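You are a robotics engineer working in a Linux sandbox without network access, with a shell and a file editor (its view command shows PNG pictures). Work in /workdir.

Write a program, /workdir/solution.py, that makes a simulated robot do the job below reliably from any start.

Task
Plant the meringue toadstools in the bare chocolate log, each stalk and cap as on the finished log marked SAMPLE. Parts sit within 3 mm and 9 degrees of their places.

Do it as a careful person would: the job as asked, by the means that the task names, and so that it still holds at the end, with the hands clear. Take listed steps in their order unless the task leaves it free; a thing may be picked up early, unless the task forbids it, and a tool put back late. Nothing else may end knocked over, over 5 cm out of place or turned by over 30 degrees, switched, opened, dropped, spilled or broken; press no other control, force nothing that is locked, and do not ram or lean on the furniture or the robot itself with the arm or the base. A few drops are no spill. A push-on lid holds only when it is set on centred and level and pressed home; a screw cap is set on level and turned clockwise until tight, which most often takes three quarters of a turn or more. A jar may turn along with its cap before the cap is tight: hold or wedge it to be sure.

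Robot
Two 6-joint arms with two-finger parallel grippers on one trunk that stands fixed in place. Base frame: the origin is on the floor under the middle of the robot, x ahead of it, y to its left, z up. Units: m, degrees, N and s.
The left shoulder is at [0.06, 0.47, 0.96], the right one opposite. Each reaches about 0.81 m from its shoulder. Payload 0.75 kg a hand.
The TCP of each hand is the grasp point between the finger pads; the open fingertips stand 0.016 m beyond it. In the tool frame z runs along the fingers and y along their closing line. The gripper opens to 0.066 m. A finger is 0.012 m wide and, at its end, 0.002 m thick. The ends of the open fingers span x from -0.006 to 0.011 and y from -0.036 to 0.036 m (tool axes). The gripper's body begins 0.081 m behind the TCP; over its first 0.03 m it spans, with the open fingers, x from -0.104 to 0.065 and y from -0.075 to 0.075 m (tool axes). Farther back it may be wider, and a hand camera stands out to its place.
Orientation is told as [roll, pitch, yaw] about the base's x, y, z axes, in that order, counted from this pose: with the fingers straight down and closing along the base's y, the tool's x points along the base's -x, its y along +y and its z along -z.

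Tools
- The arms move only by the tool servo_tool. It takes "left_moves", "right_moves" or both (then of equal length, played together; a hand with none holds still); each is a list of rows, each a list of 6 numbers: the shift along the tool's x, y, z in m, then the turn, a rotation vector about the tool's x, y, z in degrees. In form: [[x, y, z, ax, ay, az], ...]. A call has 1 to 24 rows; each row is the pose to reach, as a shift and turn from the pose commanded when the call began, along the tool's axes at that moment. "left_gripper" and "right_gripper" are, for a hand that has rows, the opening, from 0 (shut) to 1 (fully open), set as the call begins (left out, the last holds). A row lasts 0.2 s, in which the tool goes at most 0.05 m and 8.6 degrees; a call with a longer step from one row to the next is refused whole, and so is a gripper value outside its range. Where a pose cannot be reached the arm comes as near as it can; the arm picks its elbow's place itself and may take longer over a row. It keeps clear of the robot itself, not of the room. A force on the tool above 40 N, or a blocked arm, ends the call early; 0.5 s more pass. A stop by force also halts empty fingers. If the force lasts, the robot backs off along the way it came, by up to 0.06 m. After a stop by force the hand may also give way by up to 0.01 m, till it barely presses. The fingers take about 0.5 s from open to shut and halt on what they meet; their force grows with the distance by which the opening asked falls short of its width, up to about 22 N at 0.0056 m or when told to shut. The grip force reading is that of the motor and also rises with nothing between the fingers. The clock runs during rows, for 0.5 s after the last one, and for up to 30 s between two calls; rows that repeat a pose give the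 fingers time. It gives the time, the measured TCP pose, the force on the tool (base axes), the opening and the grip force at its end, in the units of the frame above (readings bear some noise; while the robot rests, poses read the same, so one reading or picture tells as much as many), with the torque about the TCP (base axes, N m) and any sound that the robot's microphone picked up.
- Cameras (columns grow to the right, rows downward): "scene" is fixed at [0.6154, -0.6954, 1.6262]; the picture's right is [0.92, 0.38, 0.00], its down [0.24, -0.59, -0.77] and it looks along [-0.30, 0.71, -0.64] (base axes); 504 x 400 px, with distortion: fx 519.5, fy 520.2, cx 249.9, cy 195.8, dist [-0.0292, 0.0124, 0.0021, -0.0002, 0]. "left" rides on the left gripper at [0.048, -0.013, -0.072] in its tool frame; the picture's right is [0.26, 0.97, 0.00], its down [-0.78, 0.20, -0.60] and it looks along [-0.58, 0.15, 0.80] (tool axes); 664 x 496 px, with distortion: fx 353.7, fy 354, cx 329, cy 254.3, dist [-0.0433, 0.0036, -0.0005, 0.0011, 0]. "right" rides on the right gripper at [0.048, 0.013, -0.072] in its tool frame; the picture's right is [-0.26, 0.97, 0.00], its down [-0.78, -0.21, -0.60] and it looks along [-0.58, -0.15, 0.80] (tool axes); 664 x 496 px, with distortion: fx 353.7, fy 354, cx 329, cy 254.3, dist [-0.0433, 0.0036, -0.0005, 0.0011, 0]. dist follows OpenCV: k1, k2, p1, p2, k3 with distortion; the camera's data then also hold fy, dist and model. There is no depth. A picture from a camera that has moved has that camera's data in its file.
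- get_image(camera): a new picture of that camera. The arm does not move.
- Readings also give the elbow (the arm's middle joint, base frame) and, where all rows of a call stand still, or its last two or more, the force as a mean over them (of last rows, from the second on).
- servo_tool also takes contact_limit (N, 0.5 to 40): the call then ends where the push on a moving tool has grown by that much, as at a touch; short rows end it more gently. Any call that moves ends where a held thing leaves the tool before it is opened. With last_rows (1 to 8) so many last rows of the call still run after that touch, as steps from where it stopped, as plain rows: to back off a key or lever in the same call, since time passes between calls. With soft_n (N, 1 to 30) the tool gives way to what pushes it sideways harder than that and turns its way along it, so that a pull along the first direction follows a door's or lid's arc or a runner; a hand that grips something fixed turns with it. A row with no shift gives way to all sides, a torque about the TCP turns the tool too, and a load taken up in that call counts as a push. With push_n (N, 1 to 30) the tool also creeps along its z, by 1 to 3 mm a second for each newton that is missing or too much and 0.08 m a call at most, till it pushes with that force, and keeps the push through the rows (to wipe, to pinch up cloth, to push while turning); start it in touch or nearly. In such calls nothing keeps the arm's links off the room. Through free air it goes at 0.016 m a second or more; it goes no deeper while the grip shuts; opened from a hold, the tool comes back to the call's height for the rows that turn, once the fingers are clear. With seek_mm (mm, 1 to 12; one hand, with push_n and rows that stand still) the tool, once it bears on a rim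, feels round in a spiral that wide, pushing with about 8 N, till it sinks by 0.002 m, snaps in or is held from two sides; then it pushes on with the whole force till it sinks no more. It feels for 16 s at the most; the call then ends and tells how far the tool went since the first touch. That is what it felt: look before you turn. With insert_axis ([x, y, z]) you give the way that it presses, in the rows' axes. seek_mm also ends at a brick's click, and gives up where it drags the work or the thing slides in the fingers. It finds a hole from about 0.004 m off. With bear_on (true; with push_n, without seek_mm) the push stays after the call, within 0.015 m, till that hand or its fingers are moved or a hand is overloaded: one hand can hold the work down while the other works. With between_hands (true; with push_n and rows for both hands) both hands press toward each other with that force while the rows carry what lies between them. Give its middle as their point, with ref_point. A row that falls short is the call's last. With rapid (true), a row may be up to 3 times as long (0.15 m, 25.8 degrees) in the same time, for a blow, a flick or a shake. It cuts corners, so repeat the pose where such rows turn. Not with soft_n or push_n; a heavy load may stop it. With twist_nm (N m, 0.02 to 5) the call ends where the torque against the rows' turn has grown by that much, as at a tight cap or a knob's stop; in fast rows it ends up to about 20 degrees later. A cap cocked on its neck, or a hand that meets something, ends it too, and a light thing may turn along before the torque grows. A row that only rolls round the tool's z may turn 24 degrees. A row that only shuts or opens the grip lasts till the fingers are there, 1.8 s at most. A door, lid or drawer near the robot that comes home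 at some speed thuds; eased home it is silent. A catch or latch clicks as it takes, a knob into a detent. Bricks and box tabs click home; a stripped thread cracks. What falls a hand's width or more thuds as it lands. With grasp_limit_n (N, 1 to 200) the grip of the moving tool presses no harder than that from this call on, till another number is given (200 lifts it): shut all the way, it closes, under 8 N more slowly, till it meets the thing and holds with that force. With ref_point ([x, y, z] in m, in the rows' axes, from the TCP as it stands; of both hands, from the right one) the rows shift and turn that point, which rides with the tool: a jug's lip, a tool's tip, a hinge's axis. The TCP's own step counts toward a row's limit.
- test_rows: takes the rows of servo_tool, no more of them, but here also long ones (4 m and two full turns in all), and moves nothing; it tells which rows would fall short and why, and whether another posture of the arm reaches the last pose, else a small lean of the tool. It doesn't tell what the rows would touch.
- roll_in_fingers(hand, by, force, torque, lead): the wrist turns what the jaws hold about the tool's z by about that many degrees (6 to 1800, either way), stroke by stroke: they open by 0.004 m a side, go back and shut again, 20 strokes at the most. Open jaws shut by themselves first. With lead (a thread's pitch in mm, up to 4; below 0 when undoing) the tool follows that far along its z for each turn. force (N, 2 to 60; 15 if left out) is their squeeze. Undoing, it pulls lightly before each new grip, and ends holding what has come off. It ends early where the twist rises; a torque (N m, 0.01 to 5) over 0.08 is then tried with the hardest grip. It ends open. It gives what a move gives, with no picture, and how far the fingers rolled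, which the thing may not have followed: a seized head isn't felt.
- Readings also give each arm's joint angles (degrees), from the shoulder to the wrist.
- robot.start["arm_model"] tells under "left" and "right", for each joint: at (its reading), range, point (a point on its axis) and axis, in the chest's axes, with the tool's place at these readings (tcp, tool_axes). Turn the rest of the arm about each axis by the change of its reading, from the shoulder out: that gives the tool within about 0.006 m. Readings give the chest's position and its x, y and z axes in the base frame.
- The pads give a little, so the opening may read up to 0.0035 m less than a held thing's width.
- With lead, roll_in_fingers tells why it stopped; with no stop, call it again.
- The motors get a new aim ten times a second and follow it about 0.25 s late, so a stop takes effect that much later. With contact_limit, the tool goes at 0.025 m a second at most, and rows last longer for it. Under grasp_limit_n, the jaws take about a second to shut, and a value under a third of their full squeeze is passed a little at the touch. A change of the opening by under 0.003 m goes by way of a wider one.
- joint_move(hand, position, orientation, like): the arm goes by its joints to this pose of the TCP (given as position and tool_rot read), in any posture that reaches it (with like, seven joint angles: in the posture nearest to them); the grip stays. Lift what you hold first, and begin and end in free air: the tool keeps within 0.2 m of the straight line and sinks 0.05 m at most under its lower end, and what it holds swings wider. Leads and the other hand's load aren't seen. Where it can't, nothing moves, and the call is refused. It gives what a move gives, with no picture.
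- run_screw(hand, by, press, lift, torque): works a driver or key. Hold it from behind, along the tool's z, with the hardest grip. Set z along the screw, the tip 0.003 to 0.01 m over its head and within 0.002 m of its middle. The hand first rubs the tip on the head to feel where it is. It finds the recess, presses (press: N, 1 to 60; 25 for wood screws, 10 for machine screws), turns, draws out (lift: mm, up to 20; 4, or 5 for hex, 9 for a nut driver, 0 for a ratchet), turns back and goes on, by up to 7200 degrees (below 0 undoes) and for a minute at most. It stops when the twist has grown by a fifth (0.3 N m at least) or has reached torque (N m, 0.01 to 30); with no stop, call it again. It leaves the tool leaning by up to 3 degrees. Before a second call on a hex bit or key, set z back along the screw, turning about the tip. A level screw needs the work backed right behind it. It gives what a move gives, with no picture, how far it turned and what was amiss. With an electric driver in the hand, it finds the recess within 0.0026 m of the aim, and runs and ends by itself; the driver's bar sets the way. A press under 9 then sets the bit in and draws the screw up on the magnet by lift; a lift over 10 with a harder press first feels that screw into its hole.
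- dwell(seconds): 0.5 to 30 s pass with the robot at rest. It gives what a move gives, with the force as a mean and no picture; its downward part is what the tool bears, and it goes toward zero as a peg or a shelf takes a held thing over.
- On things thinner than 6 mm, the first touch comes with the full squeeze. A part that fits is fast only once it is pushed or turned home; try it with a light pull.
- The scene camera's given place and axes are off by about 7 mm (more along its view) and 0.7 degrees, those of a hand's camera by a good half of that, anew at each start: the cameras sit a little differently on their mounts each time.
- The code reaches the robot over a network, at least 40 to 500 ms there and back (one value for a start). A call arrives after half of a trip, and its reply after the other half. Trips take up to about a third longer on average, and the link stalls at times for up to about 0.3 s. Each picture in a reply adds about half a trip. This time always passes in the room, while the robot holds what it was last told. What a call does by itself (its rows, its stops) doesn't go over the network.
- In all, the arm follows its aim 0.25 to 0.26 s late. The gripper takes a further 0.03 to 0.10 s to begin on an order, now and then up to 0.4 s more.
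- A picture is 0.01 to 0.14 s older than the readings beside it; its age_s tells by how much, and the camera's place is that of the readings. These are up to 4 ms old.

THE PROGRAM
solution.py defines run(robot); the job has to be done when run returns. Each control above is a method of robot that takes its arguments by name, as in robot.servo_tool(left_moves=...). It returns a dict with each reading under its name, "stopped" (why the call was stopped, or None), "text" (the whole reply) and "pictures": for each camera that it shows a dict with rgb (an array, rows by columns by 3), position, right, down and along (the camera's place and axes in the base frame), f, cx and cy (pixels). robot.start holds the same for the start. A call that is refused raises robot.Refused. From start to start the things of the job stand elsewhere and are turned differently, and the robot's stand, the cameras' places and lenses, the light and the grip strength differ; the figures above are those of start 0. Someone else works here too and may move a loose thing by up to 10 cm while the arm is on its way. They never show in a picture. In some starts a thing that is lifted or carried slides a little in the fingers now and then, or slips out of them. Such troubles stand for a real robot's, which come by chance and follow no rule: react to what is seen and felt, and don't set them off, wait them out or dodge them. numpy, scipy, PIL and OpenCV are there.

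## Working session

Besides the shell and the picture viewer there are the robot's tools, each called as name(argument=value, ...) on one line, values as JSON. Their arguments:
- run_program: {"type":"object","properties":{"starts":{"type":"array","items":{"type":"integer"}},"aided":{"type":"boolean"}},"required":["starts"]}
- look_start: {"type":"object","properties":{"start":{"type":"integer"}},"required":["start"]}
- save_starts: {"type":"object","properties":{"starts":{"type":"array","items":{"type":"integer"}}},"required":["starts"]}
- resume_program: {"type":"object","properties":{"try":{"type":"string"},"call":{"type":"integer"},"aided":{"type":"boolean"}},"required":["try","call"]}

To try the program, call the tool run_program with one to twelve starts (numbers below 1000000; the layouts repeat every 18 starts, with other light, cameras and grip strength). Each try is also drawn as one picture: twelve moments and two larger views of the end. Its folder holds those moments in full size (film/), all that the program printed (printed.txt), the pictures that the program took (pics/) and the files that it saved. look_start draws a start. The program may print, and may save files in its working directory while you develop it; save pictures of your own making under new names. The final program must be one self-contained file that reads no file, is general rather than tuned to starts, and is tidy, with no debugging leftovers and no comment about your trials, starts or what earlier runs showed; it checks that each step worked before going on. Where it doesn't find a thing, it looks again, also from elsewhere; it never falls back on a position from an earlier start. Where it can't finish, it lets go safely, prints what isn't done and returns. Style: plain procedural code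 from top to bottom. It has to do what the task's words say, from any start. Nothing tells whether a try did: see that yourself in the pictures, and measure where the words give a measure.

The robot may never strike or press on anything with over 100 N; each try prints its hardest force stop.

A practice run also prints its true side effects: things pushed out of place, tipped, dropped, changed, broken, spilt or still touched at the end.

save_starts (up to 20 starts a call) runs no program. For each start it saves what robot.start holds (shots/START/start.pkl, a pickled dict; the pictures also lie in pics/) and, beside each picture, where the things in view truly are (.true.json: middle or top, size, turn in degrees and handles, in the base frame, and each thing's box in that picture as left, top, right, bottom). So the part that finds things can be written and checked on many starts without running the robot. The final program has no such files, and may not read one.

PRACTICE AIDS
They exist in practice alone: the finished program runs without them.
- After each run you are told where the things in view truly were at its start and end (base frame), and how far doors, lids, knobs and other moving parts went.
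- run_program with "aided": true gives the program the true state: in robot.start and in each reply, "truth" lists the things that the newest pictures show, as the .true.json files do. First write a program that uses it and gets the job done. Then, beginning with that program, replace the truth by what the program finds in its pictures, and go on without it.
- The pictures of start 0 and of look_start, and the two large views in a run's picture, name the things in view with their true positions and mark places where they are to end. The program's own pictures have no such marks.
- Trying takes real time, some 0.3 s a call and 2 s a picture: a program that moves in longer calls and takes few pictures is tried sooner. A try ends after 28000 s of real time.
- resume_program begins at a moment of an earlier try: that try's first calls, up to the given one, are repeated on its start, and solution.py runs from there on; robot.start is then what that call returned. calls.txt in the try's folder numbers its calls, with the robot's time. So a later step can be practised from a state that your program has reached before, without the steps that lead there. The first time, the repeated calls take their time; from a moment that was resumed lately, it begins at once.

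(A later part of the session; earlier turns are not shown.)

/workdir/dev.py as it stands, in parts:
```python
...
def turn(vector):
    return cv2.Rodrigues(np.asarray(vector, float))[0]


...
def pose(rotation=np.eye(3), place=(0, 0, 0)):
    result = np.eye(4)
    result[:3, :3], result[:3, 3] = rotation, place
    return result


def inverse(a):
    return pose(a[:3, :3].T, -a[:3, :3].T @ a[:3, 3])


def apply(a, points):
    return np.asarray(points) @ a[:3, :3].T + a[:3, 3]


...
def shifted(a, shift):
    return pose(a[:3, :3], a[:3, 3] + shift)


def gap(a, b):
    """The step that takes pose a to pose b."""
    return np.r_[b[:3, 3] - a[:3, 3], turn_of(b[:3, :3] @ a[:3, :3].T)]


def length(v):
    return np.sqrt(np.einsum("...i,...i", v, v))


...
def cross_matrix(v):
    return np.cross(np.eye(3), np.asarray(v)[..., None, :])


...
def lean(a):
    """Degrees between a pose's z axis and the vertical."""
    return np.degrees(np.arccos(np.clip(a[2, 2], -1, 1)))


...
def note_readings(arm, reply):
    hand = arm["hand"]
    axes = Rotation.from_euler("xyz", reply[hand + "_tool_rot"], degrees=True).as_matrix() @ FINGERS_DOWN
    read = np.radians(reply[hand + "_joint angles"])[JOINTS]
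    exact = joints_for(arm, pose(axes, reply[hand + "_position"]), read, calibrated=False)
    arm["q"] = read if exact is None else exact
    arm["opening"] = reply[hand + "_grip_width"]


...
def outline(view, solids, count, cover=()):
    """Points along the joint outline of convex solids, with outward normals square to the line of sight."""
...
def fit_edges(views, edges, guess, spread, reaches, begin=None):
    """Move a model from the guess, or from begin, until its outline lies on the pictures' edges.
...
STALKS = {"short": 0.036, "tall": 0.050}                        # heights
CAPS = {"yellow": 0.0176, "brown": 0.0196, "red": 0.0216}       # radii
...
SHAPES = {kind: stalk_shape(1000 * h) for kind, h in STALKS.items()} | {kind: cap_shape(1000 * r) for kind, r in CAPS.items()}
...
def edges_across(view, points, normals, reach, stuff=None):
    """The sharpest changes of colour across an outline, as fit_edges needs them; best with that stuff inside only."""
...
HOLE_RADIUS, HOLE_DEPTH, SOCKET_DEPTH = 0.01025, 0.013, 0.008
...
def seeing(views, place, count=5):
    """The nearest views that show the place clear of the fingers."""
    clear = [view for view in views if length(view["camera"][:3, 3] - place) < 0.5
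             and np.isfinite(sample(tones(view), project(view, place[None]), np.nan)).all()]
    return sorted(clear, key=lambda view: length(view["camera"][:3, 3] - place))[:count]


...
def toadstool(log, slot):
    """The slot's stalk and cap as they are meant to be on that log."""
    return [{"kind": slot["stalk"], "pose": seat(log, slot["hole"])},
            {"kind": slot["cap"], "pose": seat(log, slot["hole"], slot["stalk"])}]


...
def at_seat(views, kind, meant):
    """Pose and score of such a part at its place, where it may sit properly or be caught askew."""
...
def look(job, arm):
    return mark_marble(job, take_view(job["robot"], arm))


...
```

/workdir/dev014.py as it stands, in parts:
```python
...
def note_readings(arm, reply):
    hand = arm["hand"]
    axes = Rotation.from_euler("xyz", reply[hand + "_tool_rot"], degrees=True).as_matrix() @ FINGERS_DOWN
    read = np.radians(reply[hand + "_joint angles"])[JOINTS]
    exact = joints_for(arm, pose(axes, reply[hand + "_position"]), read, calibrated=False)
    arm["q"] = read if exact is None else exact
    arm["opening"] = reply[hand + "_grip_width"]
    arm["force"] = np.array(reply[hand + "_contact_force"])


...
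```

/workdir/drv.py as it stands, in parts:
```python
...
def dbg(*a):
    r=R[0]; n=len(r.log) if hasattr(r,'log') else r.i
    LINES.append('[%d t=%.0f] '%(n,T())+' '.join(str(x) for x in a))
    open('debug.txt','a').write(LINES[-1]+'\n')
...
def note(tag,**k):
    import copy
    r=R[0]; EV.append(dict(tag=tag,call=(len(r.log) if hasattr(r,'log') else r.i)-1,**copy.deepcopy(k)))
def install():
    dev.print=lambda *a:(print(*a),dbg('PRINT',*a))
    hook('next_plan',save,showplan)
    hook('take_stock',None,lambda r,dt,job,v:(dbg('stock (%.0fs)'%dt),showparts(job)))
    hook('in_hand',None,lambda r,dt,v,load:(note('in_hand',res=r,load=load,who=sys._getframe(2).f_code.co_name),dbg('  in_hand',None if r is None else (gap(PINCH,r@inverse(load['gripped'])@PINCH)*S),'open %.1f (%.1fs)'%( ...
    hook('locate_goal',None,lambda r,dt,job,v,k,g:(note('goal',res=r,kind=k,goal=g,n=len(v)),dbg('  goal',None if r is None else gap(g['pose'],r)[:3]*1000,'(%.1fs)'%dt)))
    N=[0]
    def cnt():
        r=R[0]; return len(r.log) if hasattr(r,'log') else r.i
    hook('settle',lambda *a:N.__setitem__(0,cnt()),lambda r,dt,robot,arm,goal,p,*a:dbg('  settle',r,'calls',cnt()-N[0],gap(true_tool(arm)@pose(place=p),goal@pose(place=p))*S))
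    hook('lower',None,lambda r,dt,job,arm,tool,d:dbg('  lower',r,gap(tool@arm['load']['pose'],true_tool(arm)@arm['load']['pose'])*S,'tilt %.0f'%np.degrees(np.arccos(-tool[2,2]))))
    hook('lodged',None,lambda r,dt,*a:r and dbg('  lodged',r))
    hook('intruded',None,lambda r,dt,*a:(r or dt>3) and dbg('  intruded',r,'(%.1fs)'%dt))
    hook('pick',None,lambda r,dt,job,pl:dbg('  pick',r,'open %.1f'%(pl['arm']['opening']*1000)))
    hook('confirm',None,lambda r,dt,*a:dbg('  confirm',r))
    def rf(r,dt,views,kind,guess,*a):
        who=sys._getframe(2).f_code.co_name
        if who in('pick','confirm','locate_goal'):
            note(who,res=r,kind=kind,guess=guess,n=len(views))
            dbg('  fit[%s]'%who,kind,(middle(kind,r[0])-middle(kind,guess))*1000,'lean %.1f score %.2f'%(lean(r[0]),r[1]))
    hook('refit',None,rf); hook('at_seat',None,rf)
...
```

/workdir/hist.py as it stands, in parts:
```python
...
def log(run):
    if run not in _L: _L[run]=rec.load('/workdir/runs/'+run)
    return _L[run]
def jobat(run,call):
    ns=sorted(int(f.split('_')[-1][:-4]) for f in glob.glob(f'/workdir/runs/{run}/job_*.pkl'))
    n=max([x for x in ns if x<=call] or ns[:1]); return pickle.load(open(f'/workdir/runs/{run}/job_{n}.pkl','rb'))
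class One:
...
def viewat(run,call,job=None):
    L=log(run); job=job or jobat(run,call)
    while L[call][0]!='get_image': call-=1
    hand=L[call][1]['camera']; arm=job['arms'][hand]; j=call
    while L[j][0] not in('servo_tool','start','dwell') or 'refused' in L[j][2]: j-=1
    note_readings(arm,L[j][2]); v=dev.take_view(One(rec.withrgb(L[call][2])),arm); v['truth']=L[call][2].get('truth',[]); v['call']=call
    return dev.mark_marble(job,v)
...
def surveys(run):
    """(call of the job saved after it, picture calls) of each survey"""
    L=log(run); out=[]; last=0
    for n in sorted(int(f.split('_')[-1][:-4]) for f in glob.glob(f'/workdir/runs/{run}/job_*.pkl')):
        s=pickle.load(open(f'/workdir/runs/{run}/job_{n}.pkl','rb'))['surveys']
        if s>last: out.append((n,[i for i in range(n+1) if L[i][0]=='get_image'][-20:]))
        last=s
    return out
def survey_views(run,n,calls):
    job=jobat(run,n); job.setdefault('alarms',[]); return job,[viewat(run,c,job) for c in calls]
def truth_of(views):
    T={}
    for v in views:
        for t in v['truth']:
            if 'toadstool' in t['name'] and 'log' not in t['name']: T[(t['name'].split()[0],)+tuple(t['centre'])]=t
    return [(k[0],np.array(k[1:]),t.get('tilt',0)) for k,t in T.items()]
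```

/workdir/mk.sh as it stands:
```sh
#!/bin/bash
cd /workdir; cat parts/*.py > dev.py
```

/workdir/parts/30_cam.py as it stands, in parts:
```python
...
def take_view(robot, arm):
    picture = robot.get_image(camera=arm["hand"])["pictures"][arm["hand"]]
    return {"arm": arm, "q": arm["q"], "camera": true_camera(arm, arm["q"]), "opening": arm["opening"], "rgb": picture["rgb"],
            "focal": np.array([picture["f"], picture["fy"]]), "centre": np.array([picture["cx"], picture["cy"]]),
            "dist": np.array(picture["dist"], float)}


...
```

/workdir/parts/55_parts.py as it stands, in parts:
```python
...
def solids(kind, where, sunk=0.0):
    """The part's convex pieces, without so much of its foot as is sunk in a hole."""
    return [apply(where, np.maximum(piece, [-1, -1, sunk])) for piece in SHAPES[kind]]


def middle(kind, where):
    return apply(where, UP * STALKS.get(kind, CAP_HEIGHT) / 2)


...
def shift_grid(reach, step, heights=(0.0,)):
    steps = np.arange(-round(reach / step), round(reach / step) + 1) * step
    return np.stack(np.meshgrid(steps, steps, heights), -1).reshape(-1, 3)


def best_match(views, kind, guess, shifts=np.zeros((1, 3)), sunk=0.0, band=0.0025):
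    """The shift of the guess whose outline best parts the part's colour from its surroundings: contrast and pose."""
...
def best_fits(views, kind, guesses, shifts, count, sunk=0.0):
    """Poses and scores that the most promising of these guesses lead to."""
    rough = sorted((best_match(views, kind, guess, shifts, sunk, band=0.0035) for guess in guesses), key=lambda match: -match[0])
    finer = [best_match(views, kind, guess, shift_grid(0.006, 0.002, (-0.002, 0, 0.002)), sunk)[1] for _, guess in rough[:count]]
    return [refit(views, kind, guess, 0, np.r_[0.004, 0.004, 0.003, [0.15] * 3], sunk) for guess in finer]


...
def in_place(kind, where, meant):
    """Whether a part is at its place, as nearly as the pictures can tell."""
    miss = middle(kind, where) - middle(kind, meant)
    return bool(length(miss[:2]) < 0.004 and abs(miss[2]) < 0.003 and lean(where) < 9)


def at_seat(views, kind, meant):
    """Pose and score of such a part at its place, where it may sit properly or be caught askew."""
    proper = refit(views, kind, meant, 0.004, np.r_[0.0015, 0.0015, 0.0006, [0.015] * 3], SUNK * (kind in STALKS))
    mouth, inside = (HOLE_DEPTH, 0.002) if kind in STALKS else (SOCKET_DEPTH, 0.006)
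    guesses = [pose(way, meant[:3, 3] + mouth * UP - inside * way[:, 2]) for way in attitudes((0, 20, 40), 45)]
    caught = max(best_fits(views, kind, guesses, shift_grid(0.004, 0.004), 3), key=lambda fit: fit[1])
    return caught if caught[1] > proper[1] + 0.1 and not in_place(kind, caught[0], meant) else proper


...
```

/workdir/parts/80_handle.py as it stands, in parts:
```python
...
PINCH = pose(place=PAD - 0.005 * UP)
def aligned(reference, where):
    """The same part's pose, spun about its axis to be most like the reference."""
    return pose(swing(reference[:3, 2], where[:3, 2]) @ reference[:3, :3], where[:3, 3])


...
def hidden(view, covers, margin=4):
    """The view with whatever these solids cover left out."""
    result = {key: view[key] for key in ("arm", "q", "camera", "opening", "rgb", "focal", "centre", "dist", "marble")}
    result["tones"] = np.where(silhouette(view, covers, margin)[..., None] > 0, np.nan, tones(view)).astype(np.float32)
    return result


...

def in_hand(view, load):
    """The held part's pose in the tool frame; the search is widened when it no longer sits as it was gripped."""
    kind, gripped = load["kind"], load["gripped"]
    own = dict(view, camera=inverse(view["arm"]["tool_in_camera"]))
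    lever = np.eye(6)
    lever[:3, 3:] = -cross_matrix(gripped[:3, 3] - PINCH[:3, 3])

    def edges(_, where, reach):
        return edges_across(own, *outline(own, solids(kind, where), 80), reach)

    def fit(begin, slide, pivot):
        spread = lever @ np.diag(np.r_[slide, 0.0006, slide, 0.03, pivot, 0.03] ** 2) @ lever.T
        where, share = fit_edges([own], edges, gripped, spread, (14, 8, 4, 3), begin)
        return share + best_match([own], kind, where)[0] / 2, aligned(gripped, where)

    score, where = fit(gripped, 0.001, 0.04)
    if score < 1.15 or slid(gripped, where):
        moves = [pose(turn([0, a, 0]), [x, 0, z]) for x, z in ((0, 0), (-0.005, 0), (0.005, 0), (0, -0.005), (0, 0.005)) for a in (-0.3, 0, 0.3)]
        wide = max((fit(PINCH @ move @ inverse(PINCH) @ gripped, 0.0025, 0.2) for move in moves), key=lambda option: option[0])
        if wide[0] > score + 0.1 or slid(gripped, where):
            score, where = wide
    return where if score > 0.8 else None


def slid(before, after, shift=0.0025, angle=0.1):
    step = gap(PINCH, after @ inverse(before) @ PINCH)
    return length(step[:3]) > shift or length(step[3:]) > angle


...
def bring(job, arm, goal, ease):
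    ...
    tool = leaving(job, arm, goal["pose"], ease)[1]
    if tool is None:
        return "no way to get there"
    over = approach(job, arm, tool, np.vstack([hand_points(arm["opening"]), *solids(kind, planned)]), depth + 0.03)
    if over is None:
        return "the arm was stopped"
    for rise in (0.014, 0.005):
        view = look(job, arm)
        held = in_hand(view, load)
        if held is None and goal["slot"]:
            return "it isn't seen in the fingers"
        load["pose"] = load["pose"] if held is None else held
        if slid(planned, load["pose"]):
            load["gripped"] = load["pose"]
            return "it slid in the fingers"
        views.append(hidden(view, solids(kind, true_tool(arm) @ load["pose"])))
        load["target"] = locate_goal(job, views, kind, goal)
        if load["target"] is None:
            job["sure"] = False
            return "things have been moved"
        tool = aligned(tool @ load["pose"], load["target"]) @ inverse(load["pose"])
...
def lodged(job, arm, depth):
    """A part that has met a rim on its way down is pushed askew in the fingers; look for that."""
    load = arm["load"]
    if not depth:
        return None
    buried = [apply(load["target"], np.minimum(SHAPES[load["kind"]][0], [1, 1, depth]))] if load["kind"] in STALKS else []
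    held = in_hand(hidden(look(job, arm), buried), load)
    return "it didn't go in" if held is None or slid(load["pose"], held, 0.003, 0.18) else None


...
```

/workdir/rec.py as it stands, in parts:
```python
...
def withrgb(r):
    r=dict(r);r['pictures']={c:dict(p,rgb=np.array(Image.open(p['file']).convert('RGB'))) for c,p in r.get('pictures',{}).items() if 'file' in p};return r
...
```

```bash
cd /workdir; cat > an38.py <<'E'
"""descents: height of the tool after each call between the last look and the lodged look"""
from hist import *
import sys
for run in sys.argv[1:]:
    L=log(run); txt=open(f'runs/{run}/debug.txt').read().splitlines()
    for i,l in enumerate(txt):
        if '  lower' in l:
            c=int(l[1:].split()[0])-1; s=int(txt[i-1][1:].split()[0])-1
            if c-s>1:
                hand='left' if 'left_moves' in L[c][1] else 'right'
                plan=[x for x in txt[:i] if 'PLAN' in x][-1].split()[3]
                print(run,plan,[round(L[k][2][hand+'_position'][2]*1000,1) for k in range(s,c+1)],[L[k][2][hand+'_contact_force'][2] for k in range(s,c+1)],l[l.index('lower'):])
E
python an38.py 018_start7 018_start10 018_start3 018_start4 018_start6 018_start8 017_start10 017_start3 017_start7 | cut -c1-200
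```

```text
018_start7 short [972.6, 958.8, 956.9] [-1.7, 2.0, -0.8] lower None [-0.6 -0.4 -0.3  1.   0.9 -0.6] tilt 26
018_start7 short [967.3, 963.6, 959.1] [-1.1, 3.3, 3.3] lower it didn't go in [ 1.   2.1  6.1 -0.   0.5 -0.1] tilt 35
018_start7 tall [973.9, 960.6, 958.8] [1.3, -1.3, -1.0] lower None [-0.5 -0.1 -0.3 -0.8  1.2 -0.1] tilt 24
018_start7 yellow [993.4, 984.6, 983.2] [-0.1, -0.5, 1.7] lower None [-0.6  0.1  0.2 -0.9  0.8  0.1] tilt 24
018_start10 short [973.8, 959.4, 954.8] [2.9, -1.2, 2.3] lower None [ 0.   0.3 -2.  -0.7  1.2  0.2] tilt 20
018_start10 short [973.3, 958.9, 957.4] [1.8, 1.1, -1.3] lower None [ 0.5 -0.3  0.9 -0.9  0.9 -0.2] tilt 36
018_start10 short [953.4, 952.4, 951.4] [7.0, 8.1, 9.0] lower None [ 1.5  1.6  3.   0.4 -0.4  0.3] tilt 38
018_start10 brown [933.2, 930.1, 928.3] [-1.4, 2.3, -0.4] lower None [-0.1  0.2 -0.2  0.4  0.2  0. ] tilt 16
018_start3 tall [979.3, 966.1, 964.9] [-1.7, 0.8, -1.8] lower None [-1.1  0.8  0.8  0.6  1.2  0.1] tilt 31
018_start3 tall [979.4, 964.3, 960.6] [-4.3, -1.4, 2.5] lower None [ 1.  -0.2 -1.7 -0.6  0.7 -0. ] tilt 43
018_start3 red [998.2, 991.2, 987.6] [-1.9, 1.0, 2.6] lower None [ 0.6  0.1 -0.8  0.7  0.4 -0. ] tilt 46
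018_start4 short [971.5, 967.1, 957.5] [1.4, 5.4, 0.5] lower None [ 0.1 -0.2  0.8  0.8  0.7 -0. ] tilt 54
018_start4 short [968.0, 956.7, 952.1] [-3.1, -3.5, 1.7] lower None [ 0.5  0.1 -1.5 -0.9  1.2 -0.2] tilt 31
018_start4 tall [978.7, 972.9, 962.2] [-2.6, -2.3, 0.6] lower None [-0.3 -0.  -1.9  1.1  1.1  0.1] tilt 41
018_start6 tall [973.7, 963.4, 959.9] [0.2, -2.2, -0.7] lower None [-0.6  0.2  0.7 -0.7  0.6 -0.2] tilt 35
018_start6 yellow [1001.6, 990.0, 988.6] [-3.1, 1.1, -0.7] lower None [ 0.4 -0.5  0.4  0.1  0.3 -0.2] tilt 35
018_start8 tall [934.1, 931.5, 929.5] [-1.3, 0.3, 0.9] lower None [ 0.3 -0.3 -0.2 -0.1  0.   0.1] tilt 27
018_start8 yellow [981.4, 975.4, 972.6] [1.5, 0.6, -0.6] lower None [ 0.6  1.8 -0.1  0.8  0.9 -0.2] tilt 41Traceback (most recent call last):
  File "/workdir/an38.py", line 5, in <module>
    L=log(run); txt=open(f'runs/{run}/debug.txt').read().splitlines()
                    ~~~~^^^^^^^^^^^^^^^^^^^^^^^^^
FileNotFoundError: [Errno 2] No such file or directory: 'runs/017_start10/debug.txt'
```

```bash
cd /workdir; python - <<'E'
p='parts/80_handle.py'; s=open(p).read()
old=s[s.index('def in_hand('):s.index('def slid(')]
new='''def in_hand(view, load, margin):
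    """The held part's pose in the tool frame, and a score.

    It may have slid, or swivelled between the pads; such a pose is believed if it fits better by the margin.
    """
    kind, gripped = load["kind"], load["gripped"]
    own = dict(view, camera=inverse(view["arm"]["tool_in_camera"]))

    def edges(_, where, reach):
        return edges_across(own, *outline(own, solids(kind, where), 80), reach)

    def fit(swivel, slide, offset):
        guess, lever = PINCH @ pose(turn([0, swivel, 0])) @ inverse(PINCH) @ gripped, np.eye(6)
        lever[:3, 3:] = -cross_matrix(guess[:3, 3] - PINCH[:3, 3])
        spread = lever @ np.diag(np.r_[slide, 0.0006, slide, 0.03, 0.04, 0.03] ** 2) @ lever.T
        where, share = fit_edges([own], edges, guess, spread, (14, 8, 4, 3), shifted(guess, offset))
        return aligned(gripped, where), share + best_match([own], kind, where)[0] / 2 - 0.4 * abs(swivel)

    where, score = fit(0, 0.001, np.zeros(3))
    if score < 1.15 or slid(gripped, where):
        offsets = 0.005 * np.array([(0, 0, 0), (-1, 0, 0), (1, 0, 0), (0, 0, -1), (0, 0, 1)])
        moved = max((fit(swivel, 0.003, offset) for swivel in np.linspace(-0.65, 0.65, 11) for offset in offsets),
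                    key=lambda option: option[1])
        if moved[1] > score + margin or slid(gripped, where):
            return moved
    return where, score


'''
s=s.replace(old,new)
s=s.replace('''        held = in_hand(view, load)
        if held is None and goal["slot"]:
            return "it isn't seen in the fingers"
        load["pose"] = load["pose"] if held is None else held
''','''        held, score = in_hand(view, load, 0.08)
        if score > 0.75:
            load["pose"] = held
        elif goal["slot"]:
            return "it isn't seen in the fingers"
''')
s=s.replace('''    held = in_hand(hidden(look(job, arm), buried), load)
    return "it didn't go in" if held is None or slid(load["pose"], held, 0.003, 0.18) else None
''','''    held, score = in_hand(hidden(look(job, arm), buried), load, 0.2)
    return "it didn't go in" if score < 0.45 or slid(load["pose"], held, 0.003, 0.18) else None
''')
open(p,'w').write(s)
p='parts/55_parts.py'; s=open(p).read()
s=s.replace('''    caught = max(best_fits(views, kind, guesses, shift_grid(0.004, 0.004), 3), key=lambda fit: fit[1])
    return caught if caught[1] > proper[1] + 0.1 and not in_place(kind, caught[0], meant) else proper
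''','''    caught = [(where, score) for where, score in best_fits(views, kind, guesses, shift_grid(0.004, 0.004), 3)
              if score > proper[1] + 0.1 and (lean(where) > 9 or length(gap(meant, where)[:2]) > 0.005)]
    return max(caught, key=lambda fit: fit[1], default=proper)
''')
open(p,'w').write(s)
s=open('hist.py').read()
s=s.replace("v=dev.take_view(One(rec.withrgb(L[call][2])),arm);","v=(__import__('dev018') if int(run[:3])<=18 else dev).take_view(One(rec.withrgb(L[call][2])),arm);")
open('hist.py','w').write(s)
s=open('drv.py').read()
s=s.replace("""lambda r,dt,v,load:(note('in_hand',res=r,load=load,who=sys._getframe(2).f_code.co_name),dbg('  in_hand',None if r is None else (gap(PINCH,r@inverse(load['gripped'])@PINCH)*S),'open %.1f (%.1fs)'%(v['opening']*1000,dt))))""",
"""lambda r,dt,v,load,m:(note('in_hand',res=r[0],load=load,who=sys._getframe(2).f_code.co_name),dbg('  in_hand',gap(PINCH,r[0]@inverse(load['gripped'])@PINCH)*S,'score %.2f open %.1f (%.1fs)'%(r[1],v['opening']*1000,dt))))""")
open('drv.py','w').write(s)
E
./mk.sh; cat > an37.py <<'E'
"""in_hand replayed at all in_hand events; prints doubtful ones"""
from hist import *
import sys,time
S=np.r_[[1000]*3,[57.3]*3]
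for run in sys.argv[1:]:
    EV=pickle.load(open(f'/workdir/runs/{run}/events.pkl','rb')); target=None
    for e in EV:
        if e['tag']!='in_hand': continue
        load=e['load']; kind=load['kind']; job=jobat(run,e['call']); v=viewat(run,e['call'],job); tool=v['camera']@v['arm']['tool_in_camera']
        t=min((t for t in v['truth'] if 'toad' in t['name'] and 'log' not in t['name']),key=lambda t:length(t['centre']-middle(kind,tool@load['gripped'])))
        if e['who']=='lodged' and kind in STALKS: v=hidden(v,[apply(load["target"], np.minimum(SHAPES[kind][0], [1, 1, HOLE_DEPTH-.0015]))])
        w,s=in_hand(v,load,0.2 if e['who']=='lodged' else 0.08); g=(gap(PINCH,w@inverse(load['gripped'])@PINCH)*S)[[0,2,4]]
        flag=slid(load['pose'],w,0.003,0.18) if e['who']=='lodged' else slid(load['pose'],w)
        if s<0.95 or flag: print(run,e['call'],e['who'],kind,'true tilt',t.get('tilt'),'z %.0f'%(t['centre'][2]*1000),'score %.2f'%s,g,'lean %.0f'%lean(tool@w),'SLID'*bool(flag),flush=True)
E
(python an37.py 018_start7 018_start10 018_start3 > v/o1.txt &) ; python an37.py 018_start4 018_start6 018_start8 > v/o2.txt; sleep 15; cat v/o1.txt v/o2.txt
```

```text
018_start7 90 lodged short true tilt 1 z 940 score 0.99 [ -2.    0.5 -14.6] lean 12 SLID
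018_start7 100 lodged short true tilt 1 z 940 score 0.68 [0.4 0.2 0. ] lean 5 
018_start7 103 bring short true tilt 7 z 984 score 1.20 [-1.6  2.9 -8.8] lean 6 SLID
018_start7 141 bring short true tilt 23 z 995 score 1.02 [-7.1 -0.2 21.8] lean 22 SLID
018_start7 143 bring short true tilt 26 z 968 score 1.10 [-7.  -0.6 21.4] lean 24 SLID
018_start7 256 bring tall true tilt 1 z 1000 score 1.26 [-2.5 -0.1  0.5] lean 1 SLID
018_start7 264 lodged tall true tilt 1 z 948 score 0.94 [-0.6 -0.6  1.2] lean 3 
018_start10 289 bring short true tilt 2 z 980 score 0.80 [ 5.   0.1 15.4] lean 16 SLID
018_start10 291 bring short true tilt 1 z 935 score 0.83 [ 3.3 -0.3  0.8] lean 1 SLID
018_start10 294 bring short true tilt 11 z 981 score 0.86 [ 1.7  1.8 -0.4] lean 0 SLID
018_start10 297 bring short true tilt 7 z 989 score 0.91 [0.1 0.  0.1] lean 0 
018_start10 299 bring short true tilt 6 z 940 score 0.92 [ 0.1 -0.1  0.2] lean 0 
018_start3 135 lodged tall true tilt 3 z 950 score 0.68 [ 0.   0.2 -0.2] lean 1 
018_start3 167 lodged tall true tilt 0 z 947 score 0.79 [-0.2 -0.1 -0.1] lean 3 
018_start3 249 bring brown true tilt 8 z 1007 score 0.91 [ 0.8  0.2 -0.2] lean 1 
018_start4 243 lodged tall true tilt 5 z 950 score 0.78 [-0.4 -0.2 -0.2] lean 5 
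018_start8 90 bring short true tilt 2 z 983 score 1.15 [ 2.5  1.8 -0.2] lean 0 SLID
018_start8 126 lodged short true tilt 0 z 941 score 0.84 [ 0.2 -0.2 -0.1] lean 1 
```

```bash
cd /workdir; cat > an39.py <<'E'
"""inspect_slot scores of all kinds in later surveys"""
from hist import *
import sys
for run in sys.argv[1:]:
    for n,calls in surveys(run)[1:]:
        job,views=survey_views(run,n,calls); T=truth_of(views)
        for slot in job['slots']:
            out=[]
            for step,kinds in ((1,CAPS),(0,STALKS)):
                meant=toadstool(job['log'],slot)[step]; near=seeing(views,middle(meant['kind'],meant['pose']),6)
                there=[k for k,c,t in T if length(c-middle(meant['kind'],meant['pose']))<0.009]
                out.append('%s %s:'%(meant['kind'],there)+' '.join('%s %.2f%s'%(k[:2],r[1],'' if in_place(k,r[0],meant['pose']) else '*') for k in kinds for r in [at_seat(near,k,meant['pose'])]))
            print(run,n,' | '.join(out),flush=True)
E
python an39.py 018_start10 018_start7
```

```text
018_start10 277 yellow ['yellow']:ye 1.90 br 0.00 re 0.00 | tall ['tall']:sh 1.26* ta 1.18*
018_start10 277 red ['red']:ye 0.00 br 0.00 re 1.89 | short ['short']:sh 0.00 ta 0.00
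018_start10 277 brown []:ye 0.00 br 0.00 re 0.00 | tall ['tall']:sh 0.95 ta 1.58
018_start10 277 yellow ['yellow']:ye 1.86 br 0.00 re 0.00 | short ['short']:sh 0.74 ta 0.53
018_start10 277 red []:ye 0.00 br 0.00 re 0.00 | tall ['tall']:sh 1.31 ta 1.83
018_start10 353 yellow ['yellow']:ye 1.83 br 0.00 re 0.00 | tall ['tall']:sh 0.73 ta 0.70*
018_start10 353 red ['red']:ye 0.00 br 0.00 re 1.85 | short ['short']:sh 0.00 ta 0.00
018_start10 353 brown []:ye 0.00 br 0.00 re 0.00 | tall []:sh 0.00 ta 0.00
018_start10 353 yellow ['yellow']:ye 1.89 br 0.00 re 0.00 | short ['short']:sh 0.61 ta 0.47
018_start10 353 red []:ye 0.00 br 0.00 re 0.00 | tall ['tall']:sh 1.18 ta 1.73
018_start10 500 yellow ['yellow']:ye 1.91 br 0.00 re 0.00 | tall ['tall']:sh 0.95 ta 0.73
018_start10 500 red ['red']:ye 0.00 br 0.00 re 1.89 | short ['short']:sh 0.00 ta 0.00
018_start10 500 brown ['brown']:ye 0.00 br 1.80 re 0.00 | tall ['tall']:sh 0.90 ta 0.83*
018_start10 500 yellow ['yellow']:ye 1.86 br 0.00 re 0.00 | short ['short']:sh 0.57 ta 0.42
018_start10 500 red ['red']:ye 0.00 br 0.00 re 1.85 | tall ['tall']:sh 1.05* ta 0.94*
018_start7 200 yellow []:ye 0.00 br 0.00 re 0.00 | tall []:sh 0.00 ta 0.00
018_start7 200 red []:ye 0.00 br 0.00 re 0.00 | short []:sh 0.00 ta 0.00
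018_start7 200 brown []:ye 0.00 br 0.00 re 0.00 | tall []:sh 0.00 ta 0.00
018_start7 200 yellow []:ye 0.00 br 0.00 re 0.00 | short ['short']:sh 1.80 ta 1.13
018_start7 200 red []:ye 0.00 br 0.00 re 0.00 | tall []:sh 0.00 ta 0.00
018_start7 459 yellow ['yellow']:ye 1.87 br 0.00 re 0.00 | tall ['tall']:sh 0.83 ta 0.71
018_start7 459 red ['red']:ye 0.00 br 0.00 re 1.78 | short ['short']:sh 0.00 ta 0.00
018_start7 459 brown ['brown']:ye 0.00 br 1.76 re 0.00 | tall ['tall']:sh 0.88 ta 0.80
018_start7 459 yellow ['yellow']:ye 1.81 br 0.00 re 0.00 | short ['short']:sh 0.00 ta 0.00
018_start7 459 red ['red']:ye 0.00 br 0.00 re 1.86 | tall ['tall']:sh 0.69 ta 0.59
```

```bash
cd /workdir; sed -i 's/slid(load\["pose"\], held, 0.003, 0.18)/slid(load["pose"], held, 0.003, 0.3)/' parts/80_handle.py; ./mk.sh
cat solution.py
```

```text
import sys; sys.path.insert(0,'/workdir')
import drv
def run(robot):
    drv.main(robot)
```

run_program(starts=[9,11,12,13,14,15], aided=true)

```text
start 9: the program ran to its end; ended at 733 s after 326 calls; force stops 0; side effects: none; picture: runs/019_start9/film.png
truly, at the start (base frame, m): bare chocolate log middle [0.573, 0.298, 0.918], turned -1.0 degrees; tall toadstool stalk middle [0.317, 0.021, 0.933], turned 82.0 degrees; red toadstool cap middle [0.388, -0.005, 0.914], turned -36.0 degrees; short toadstool stalk middle [0.295, 0.11, 0.926], turned 178.0 degrees; yellow toadstool cap middle [0.384, 0.172, 0.917], turned 72.0 degrees; tall toadstool stalk middle [0.246, 0.141, 0.925], turned -77.0 degrees; brown toadstool cap middle [0.312, 0.182, 0.917], turned -55.0 degrees; short toadstool stalk middle [0.332, 0.079, 0.926], turned 149.0 degrees; red toadstool cap middle [0.479, 0.003, 0.909], turned -55.0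 degrees; tall toadstool stalk middle [0.368, 0.425, 0.925], turned -130.0 degrees; yellow toadstool cap middle [0.354, -0.089, 0.909], turned -26.0 degrees; marble meringue board middle [0.335, 0.19, 0.904], turned -90.0 degrees; brown food colour cap middle [0.596, -0.363, 0.965], turned -90.0 degrees; finished toadstool log middle [0.5, 0.54, 0.941], turned -90.0 degrees; brown food colour bottle middle [0.596, -0.363, 0.932], turned -90.0 degrees
truly, at the end (base frame, m): bare chocolate log middle [0.574, 0.298, 0.918], turned -1.0 degrees; tall toadstool stalk middle [0.67, 0.303, 0.947], turned 119.0 degrees; red toadstool cap middle [0.479, 0.308, 0.973], turned 10.0 degrees; short toadstool stalk middle [0.525, 0.29, 0.94], turned -142.0 degrees; yellow toadstool cap middle [0.525, 0.29, 0.959], turned 93.0 degrees; tall toadstool stalk middle [0.573, 0.306, 0.947], turned -26.0 degrees; brown toadstool cap middle [0.573, 0.306, 0.973], turned -24.0 degrees; short toadstool stalk middle [0.622, 0.289, 0.94], turned -171.0 degrees; red toadstool cap middle [0.622, 0.289, 0.959], turned -25.0 degrees; yellow toadstool cap middle [0.67, 0.303, 0.973], turned 13.0 degrees; finished toadstool log middle [0.5, 0.54, 0.941], turned -90.0 degrees; brown food colour cap middle [0.596, -0.363, 0.965], turned -90.0 degrees; marble meringue board middle [0.335, 0.19, 0.904], turned -90.0 degrees; brown food colour bottle middle [0.596, -0.363, 0.932], turned -90.0 degrees
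calibration: 96% of 4415 sightings fit, views off the model by 0.3 mm
sample: yellow on tall, red on short, brown on tall, yellow on short, red on tall
all five toadstools are planted as on the sample
[327 t=733] END real 1302s cpu 155s

start 11: the program ran to its end; ended at 807 s after 323 calls; force stops 0; side effects: none; picture: runs/019_start11/film.png
truly, at the start (base frame, m): bare chocolate log middle [0.558, -0.102, 0.918], turned -119.0 degrees; tall toadstool stalk middle [0.344, 0.052, 0.933], turned -66.0 degrees; red toadstool cap middle [0.312, -0.047, 0.917], turned 78.0 degrees; short toadstool stalk middle [0.323, -0.125, 0.926], turned 105.0 degrees; yellow toadstool cap middle [0.428, -0.31, 0.909], turned -141.0 degrees; tall toadstool stalk middle [0.38, -0.096, 0.933], turned 121.0 degrees; brown toadstool cap middle [0.341, 0.21, 0.909], turned 49.0 degrees; short toadstool stalk middle [0.296, -0.313, 0.918], turned -24.0 degrees; red toadstool cap middle [0.274, 0.075, 0.914], turned -38.0 degrees; tall toadstool stalk middle [0.349, 0.092, 0.933], turned 15.0 degrees; yellow toadstool cap middle [0.346, -0.195, 0.917], turned -30.0 degrees; marble meringue board middle [0.356, -0.078, 0.904], turned -88.0 degrees; finished toadstool log middle [0.5, 0.29, 0.941], turned -90.0 degrees
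truly, at the end (base frame, m): bare chocolate log middle [0.558, -0.102, 0.918], turned -119.0 degrees; red toadstool cap middle [0.527, -0.141, 0.959], turned 68.0 degrees; short toadstool stalk middle [0.575, -0.056, 0.94], turned 115.0 degrees; yellow toadstool cap middle [0.517, -0.19, 0.973], turned -132.0 degrees; brown toadstool cap middle [0.566, -0.106, 0.973], turned -1.0 degrees; short toadstool stalk middle [0.527, -0.141, 0.94], turned -12.0 degrees; red toadstool cap middle [0.612, -0.022, 0.973], turned -142.0 degrees; tall toadstool stalk middle [0.565, -0.106, 0.947], turned -37.0 degrees; yellow toadstool cap middle [0.575, -0.056, 0.959], turned 10.0 degrees; brown food colour cap middle [0.596, -0.613, 0.965], turned -90.0 degrees; finished toadstool log middle [0.5, 0.29, 0.941], turned -90.0 degrees; brown food colour bottle middle [0.596, -0.613, 0.932], turned -90.0 degrees
calibration: 91% of 5597 sightings fit, views off the model by 0.5 mm
sample: yellow on tall, red on short, brown on tall, yellow on short, red on tall
brown cap: it didn't stay where it was put
all five toadstools are planted as on the sample
[324 t=807] END real 1414s cpu 194s

start 12: the program ran to its end; ended at 777 s after 325 calls; force stops 0; side effects: none; picture: runs/019_start12/film.png
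truly, at the start (base frame, m): bare chocolate log middle [0.529, -0.099, 0.918], turned 99.0 degrees; tall toadstool stalk middle [0.286, -0.254, 0.933], turned -55.0 degrees; red toadstool cap middle [0.39, -0.218, 0.917], turned -97.0 degrees; short toadstool stalk middle [0.356, 0.221, 0.918], turned 158.0 degrees; yellow toadstool cap middle [0.456, -0.37, 0.909], turned -41.0 degrees; tall toadstool stalk middle [0.411, -0.304, 0.925], turned 176.0 degrees; brown toadstool cap middle [0.382, 0.012, 0.917], turned 134.0 degrees; short toadstool stalk middle [0.25, -0.188, 0.918], turned 22.0 degrees; red toadstool cap middle [0.338, -0.069, 0.917], turned 42.0 degrees; tall toadstool stalk middle [0.261, 0.048, 0.925], turned 52.0 degrees; yellow toadstool cap middle [0.355, 0.138, 0.909], turned -173.0 degrees; marble meringue board middle [0.335, -0.11, 0.904], turned -90.0 degrees; finished toadstool log middle [0.5, 0.24, 0.941], turned -90.0 degrees
truly, at the end (base frame, m): bare chocolate log middle [0.53, -0.099, 0.918], turned 99.0 degrees; tall toadstool stalk middle [0.536, -0.195, 0.947], turned -67.0 degrees; red toadstool cap middle [0.536, -0.195, 0.973], turned -107.0 degrees; yellow toadstool cap middle [0.545, -0.145, 0.959], turned -11.0 degrees; tall toadstool stalk middle [0.522, -0.1, 0.947], turned 174.0 degrees; brown toadstool cap middle [0.522, -0.1, 0.973], turned 105.0 degrees; red toadstool cap middle [0.53, -0.05, 0.959], turned 51.0 degrees; tall toadstool stalk middle [0.506, -0.006, 0.947], turned 42.0 degrees; yellow toadstool cap middle [0.506, -0.006, 0.973], turned 157.0 degrees; brown food colour cap middle [0.596, -0.663, 0.965], turned -90.0 degrees; brown food colour bottle middle [0.596, -0.663, 0.932], turned -90.0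 degrees; finished toadstool log middle [0.5, 0.24, 0.941], turned -90.0 degrees; squirrel lid middle [0.688, -0.544, 1.018], turned -90.0 degrees
calibration: 93% of 5636 sightings fit, views off the model by 0.2 mm
sample: yellow on tall, red on short, brown on tall, yellow on short, red on tall
all five toadstools are planted as on the sample
[326 t=777] END real 1411s cpu 192s

start 13: the program ran to its end; ended at 999 s after 375 calls; force stops 0; side effects: none; picture: runs/019_start13/film.png
truly, at the start (base frame, m): bare chocolate log middle [0.536, 0.026, 0.918], turned -97.0 degrees; tall toadstool stalk middle [0.307, 0.156, 0.933], turned 116.0 degrees; red toadstool cap middle [0.391, 0.123, 0.917], turned 169.0 degrees; short toadstool stalk middle [0.285, 0.287, 0.918], turned -146.0 degrees; yellow toadstool cap middle [0.514, -0.211, 0.909], turned -178.0 degrees; tall toadstool stalk middle [0.437, -0.168, 0.908], turned 98.0 degrees; brown toadstool cap middle [0.281, 0.038, 0.917], turned -157.0 degrees; short toadstool stalk middle [0.454, -0.225, 0.918], turned -15.0 degrees; red toadstool cap middle [0.364, 0.236, 0.909], turned -27.0 degrees; tall toadstool stalk middle [0.362, -0.267, 0.925], turned 102.0 degrees; yellow toadstool cap middle [0.295, 0.109, 0.917], turned -5.0 degrees; marble meringue board middle [0.335, -0.01, 0.904], turned -90.0 degrees; finished toadstool log middle [0.5, 0.34, 0.941], turned -90.0 degrees
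truly, at the end (base frame, m): bare chocolate log middle [0.537, 0.026, 0.918], turned -97.0 degrees; tall toadstool stalk middle [0.556, 0.12, 0.947], turned 136.0 degrees; red toadstool cap middle [0.523, -0.02, 0.959], turned 121.0 degrees; short toadstool stalk middle [0.534, 0.074, 0.94], turned -156.0 degrees; yellow toadstool cap middle [0.532, -0.07, 0.973], turned 173.0 degrees; tall toadstool stalk middle [0.544, 0.024, 0.947], turned 154.0 degrees; brown toadstool cap middle [0.545, 0.024, 0.973], turned -78.0 degrees; short toadstool stalk middle [0.523, -0.021, 0.94], turned -38.0 degrees; red toadstool cap middle [0.556, 0.12, 0.973], turned -37.0 degrees; tall toadstool stalk middle [0.532, -0.07, 0.947], turned 91.0 degrees; yellow toadstool cap middle [0.534, 0.074, 0.959], turned -5.0 degrees; brown food colour cap middle [0.596, -0.563, 0.965], turned -90.0 degrees; finished toadstool log middle [0.5, 0.34, 0.941], turned -90.0 degrees; brown food colour bottle middle [0.596, -0.563, 0.932], turned -90.0 degrees
calibration: 89% of 6373 sightings fit, views off the model by 0.4 mm
sample: yellow on tall, red on short, brown on tall, yellow on short, red on tall
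tall stalk: it didn't go in
tall stalk: it didn't go in
tall stalk: it slid in the fingers
all five toadstools are planted as on the sample
[376 t=999] END real 1667s cpu 201s

start 14: the program ran to its end; ended at 807 s after 357 calls; force stops 0; side effects: none; picture: runs/019_start14/film.png
truly, at the start (base frame, m): bare chocolate log middle [0.581, 0.089, 0.918], turned -90.0 degrees; tall toadstool stalk middle [0.374, -0.008, 0.933], turned -8.0 degrees; red toadstool cap middle [0.334, 0.046, 0.917], turned 73.0 degrees; short toadstool stalk middle [0.41, 0.278, 0.908], turned 179.0 degrees; yellow toadstool cap middle [0.315, -0.032, 0.914], turned -82.0 degrees; tall toadstool stalk middle [0.407, 0.097, 0.933], turned 138.0 degrees; brown toadstool cap middle [0.401, 0.177, 0.917], turned 73.0 degrees; short toadstool stalk middle [0.487, 0.054, 0.918], turned -24.0 degrees; red toadstool cap middle [0.444, 0.423, 0.909], turned -174.0 degrees; tall toadstool stalk middle [0.331, 0.229, 0.933], turned -169.0 degrees; yellow toadstool cap middle [0.521, -0.176, 0.909], turned 177.0 degrees; marble meringue board middle [0.383, 0.058, 0.904], turned -87.0 degrees; finished toadstool log middle [0.55, 0.44, 0.941], turned -90.0 degrees
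truly, at the end (base frame, m): bare chocolate log middle [0.581, 0.089, 0.918], turned -90.0 degrees; tall toadstool stalk middle [0.588, -0.007, 0.947], turned -78.0 degrees; red toadstool cap middle [0.573, 0.041, 0.959], turned 73.0 degrees; short toadstool stalk middle [0.572, 0.041, 0.94], turned 103.0 degrees; yellow toadstool cap middle [0.573, 0.137, 0.959], turned 8.0 degrees; tall toadstool stalk middle [0.588, 0.089, 0.947], turned 127.0 degrees; brown toadstool cap middle [0.587, 0.09, 0.973], turned 42.0 degrees; short toadstool stalk middle [0.573, 0.137, 0.94], turned 5.0 degrees; red toadstool cap middle [0.587, 0.185, 0.973], turned 146.0 degrees; tall toadstool stalk middle [0.588, 0.185, 0.947], turned -160.0 degrees; yellow toadstool cap middle [0.589, -0.006, 0.973], turned 107.0 degrees; finished toadstool log middle [0.55, 0.44, 0.941], turned -90.0 degrees; brown food colour cap middle [0.645, -0.463, 0.965], turned -90.0 degrees
calibration: 92% of 5164 sightings fit, views off the model by 0.2 mm
sample: yellow on tall, red on short, brown on tall, yellow on short, red on tall
short stalk: it slid in the fingers
tall stalk: it slid in the fingers
tall stalk: it slid in the fingers
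tall stalk: it slid in the fingers
tall stalk: no way to get there
all five toadstools are planted as on the sample
[358 t=807] END real 1444s cpu 174s

start 15: the program ran to its end; ended at 729 s after 327 calls; force stops 0; side effects: none; picture: runs/019_start15/film.png
truly, at the start (base frame, m): bare chocolate log middle [0.547, 0.082, 0.918], turned 100.0 degrees; tall toadstool stalk middle [0.411, 0.112, 0.925], turned 15.0 degrees; red toadstool cap middle [0.429, -0.059, 0.909], turned 89.0 degrees; short toadstool stalk middle [0.244, 0.234, 0.918], turned 1.0 degrees; yellow toadstool cap middle [0.28, 0.077, 0.917], turned -40.0 degrees; tall toadstool stalk middle [0.305, -0.001, 0.933], turned 9.0 degrees; brown toadstool cap middle [0.336, 0.143, 0.917], turned 55.0 degrees; short toadstool stalk middle [0.368, 0.068, 0.926], turned 93.0 degrees; red toadstool cap middle [0.378, 0.255, 0.917], turned -95.0 degrees; tall toadstool stalk middle [0.427, -0.139, 0.925], turned 17.0 degrees; yellow toadstool cap middle [0.252, -0.086, 0.909], turned -167.0 degrees; marble meringue board middle [0.335, 0.09, 0.904], turned -90.0 degrees; finished toadstool log middle [0.5, 0.44, 0.941], turned -90.0 degrees
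truly, at the end (base frame, m): bare chocolate log middle [0.547, 0.082, 0.918], turned 100.0 degrees; tall toadstool stalk middle [0.522, 0.176, 0.947], turned 37.0 degrees; red toadstool cap middle [0.555, -0.013, 0.973], turned 18.0 degrees; short toadstool stalk middle [0.545, 0.132, 0.94], turned 11.0 degrees; yellow toadstool cap middle [0.522, 0.176, 0.973], turned -9.0 degrees; tall toadstool stalk middle [0.539, 0.082, 0.947], turned 39.0 degrees; brown toadstool cap middle [0.538, 0.082, 0.973], turned 85.0 degrees; short toadstool stalk middle [0.563, 0.037, 0.94], turned 83.0 degrees; red toadstool cap middle [0.546, 0.131, 0.959], turned -105.0 degrees; tall toadstool stalk middle [0.554, -0.013, 0.947], turned 47.0 degrees; yellow toadstool cap middle [0.563, 0.036, 0.959], turned 173.0 degrees; finished toadstool log middle [0.5, 0.44, 0.941], turned -90.0 degrees; brown food colour cap middle [0.595, -0.463, 0.965], turned -90.0 degrees; brown food colour bottle middle [0.595, -0.463, 0.932], turned -90.0 degrees
calibration: 95% of 4862 sightings fit, views off the model by 0.3 mm
sample: yellow on tall, red on short, brown on tall, yellow on short, red on tall
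all five toadstools are planted as on the sample
[328 t=729] END real 1331s cpu 177s
```

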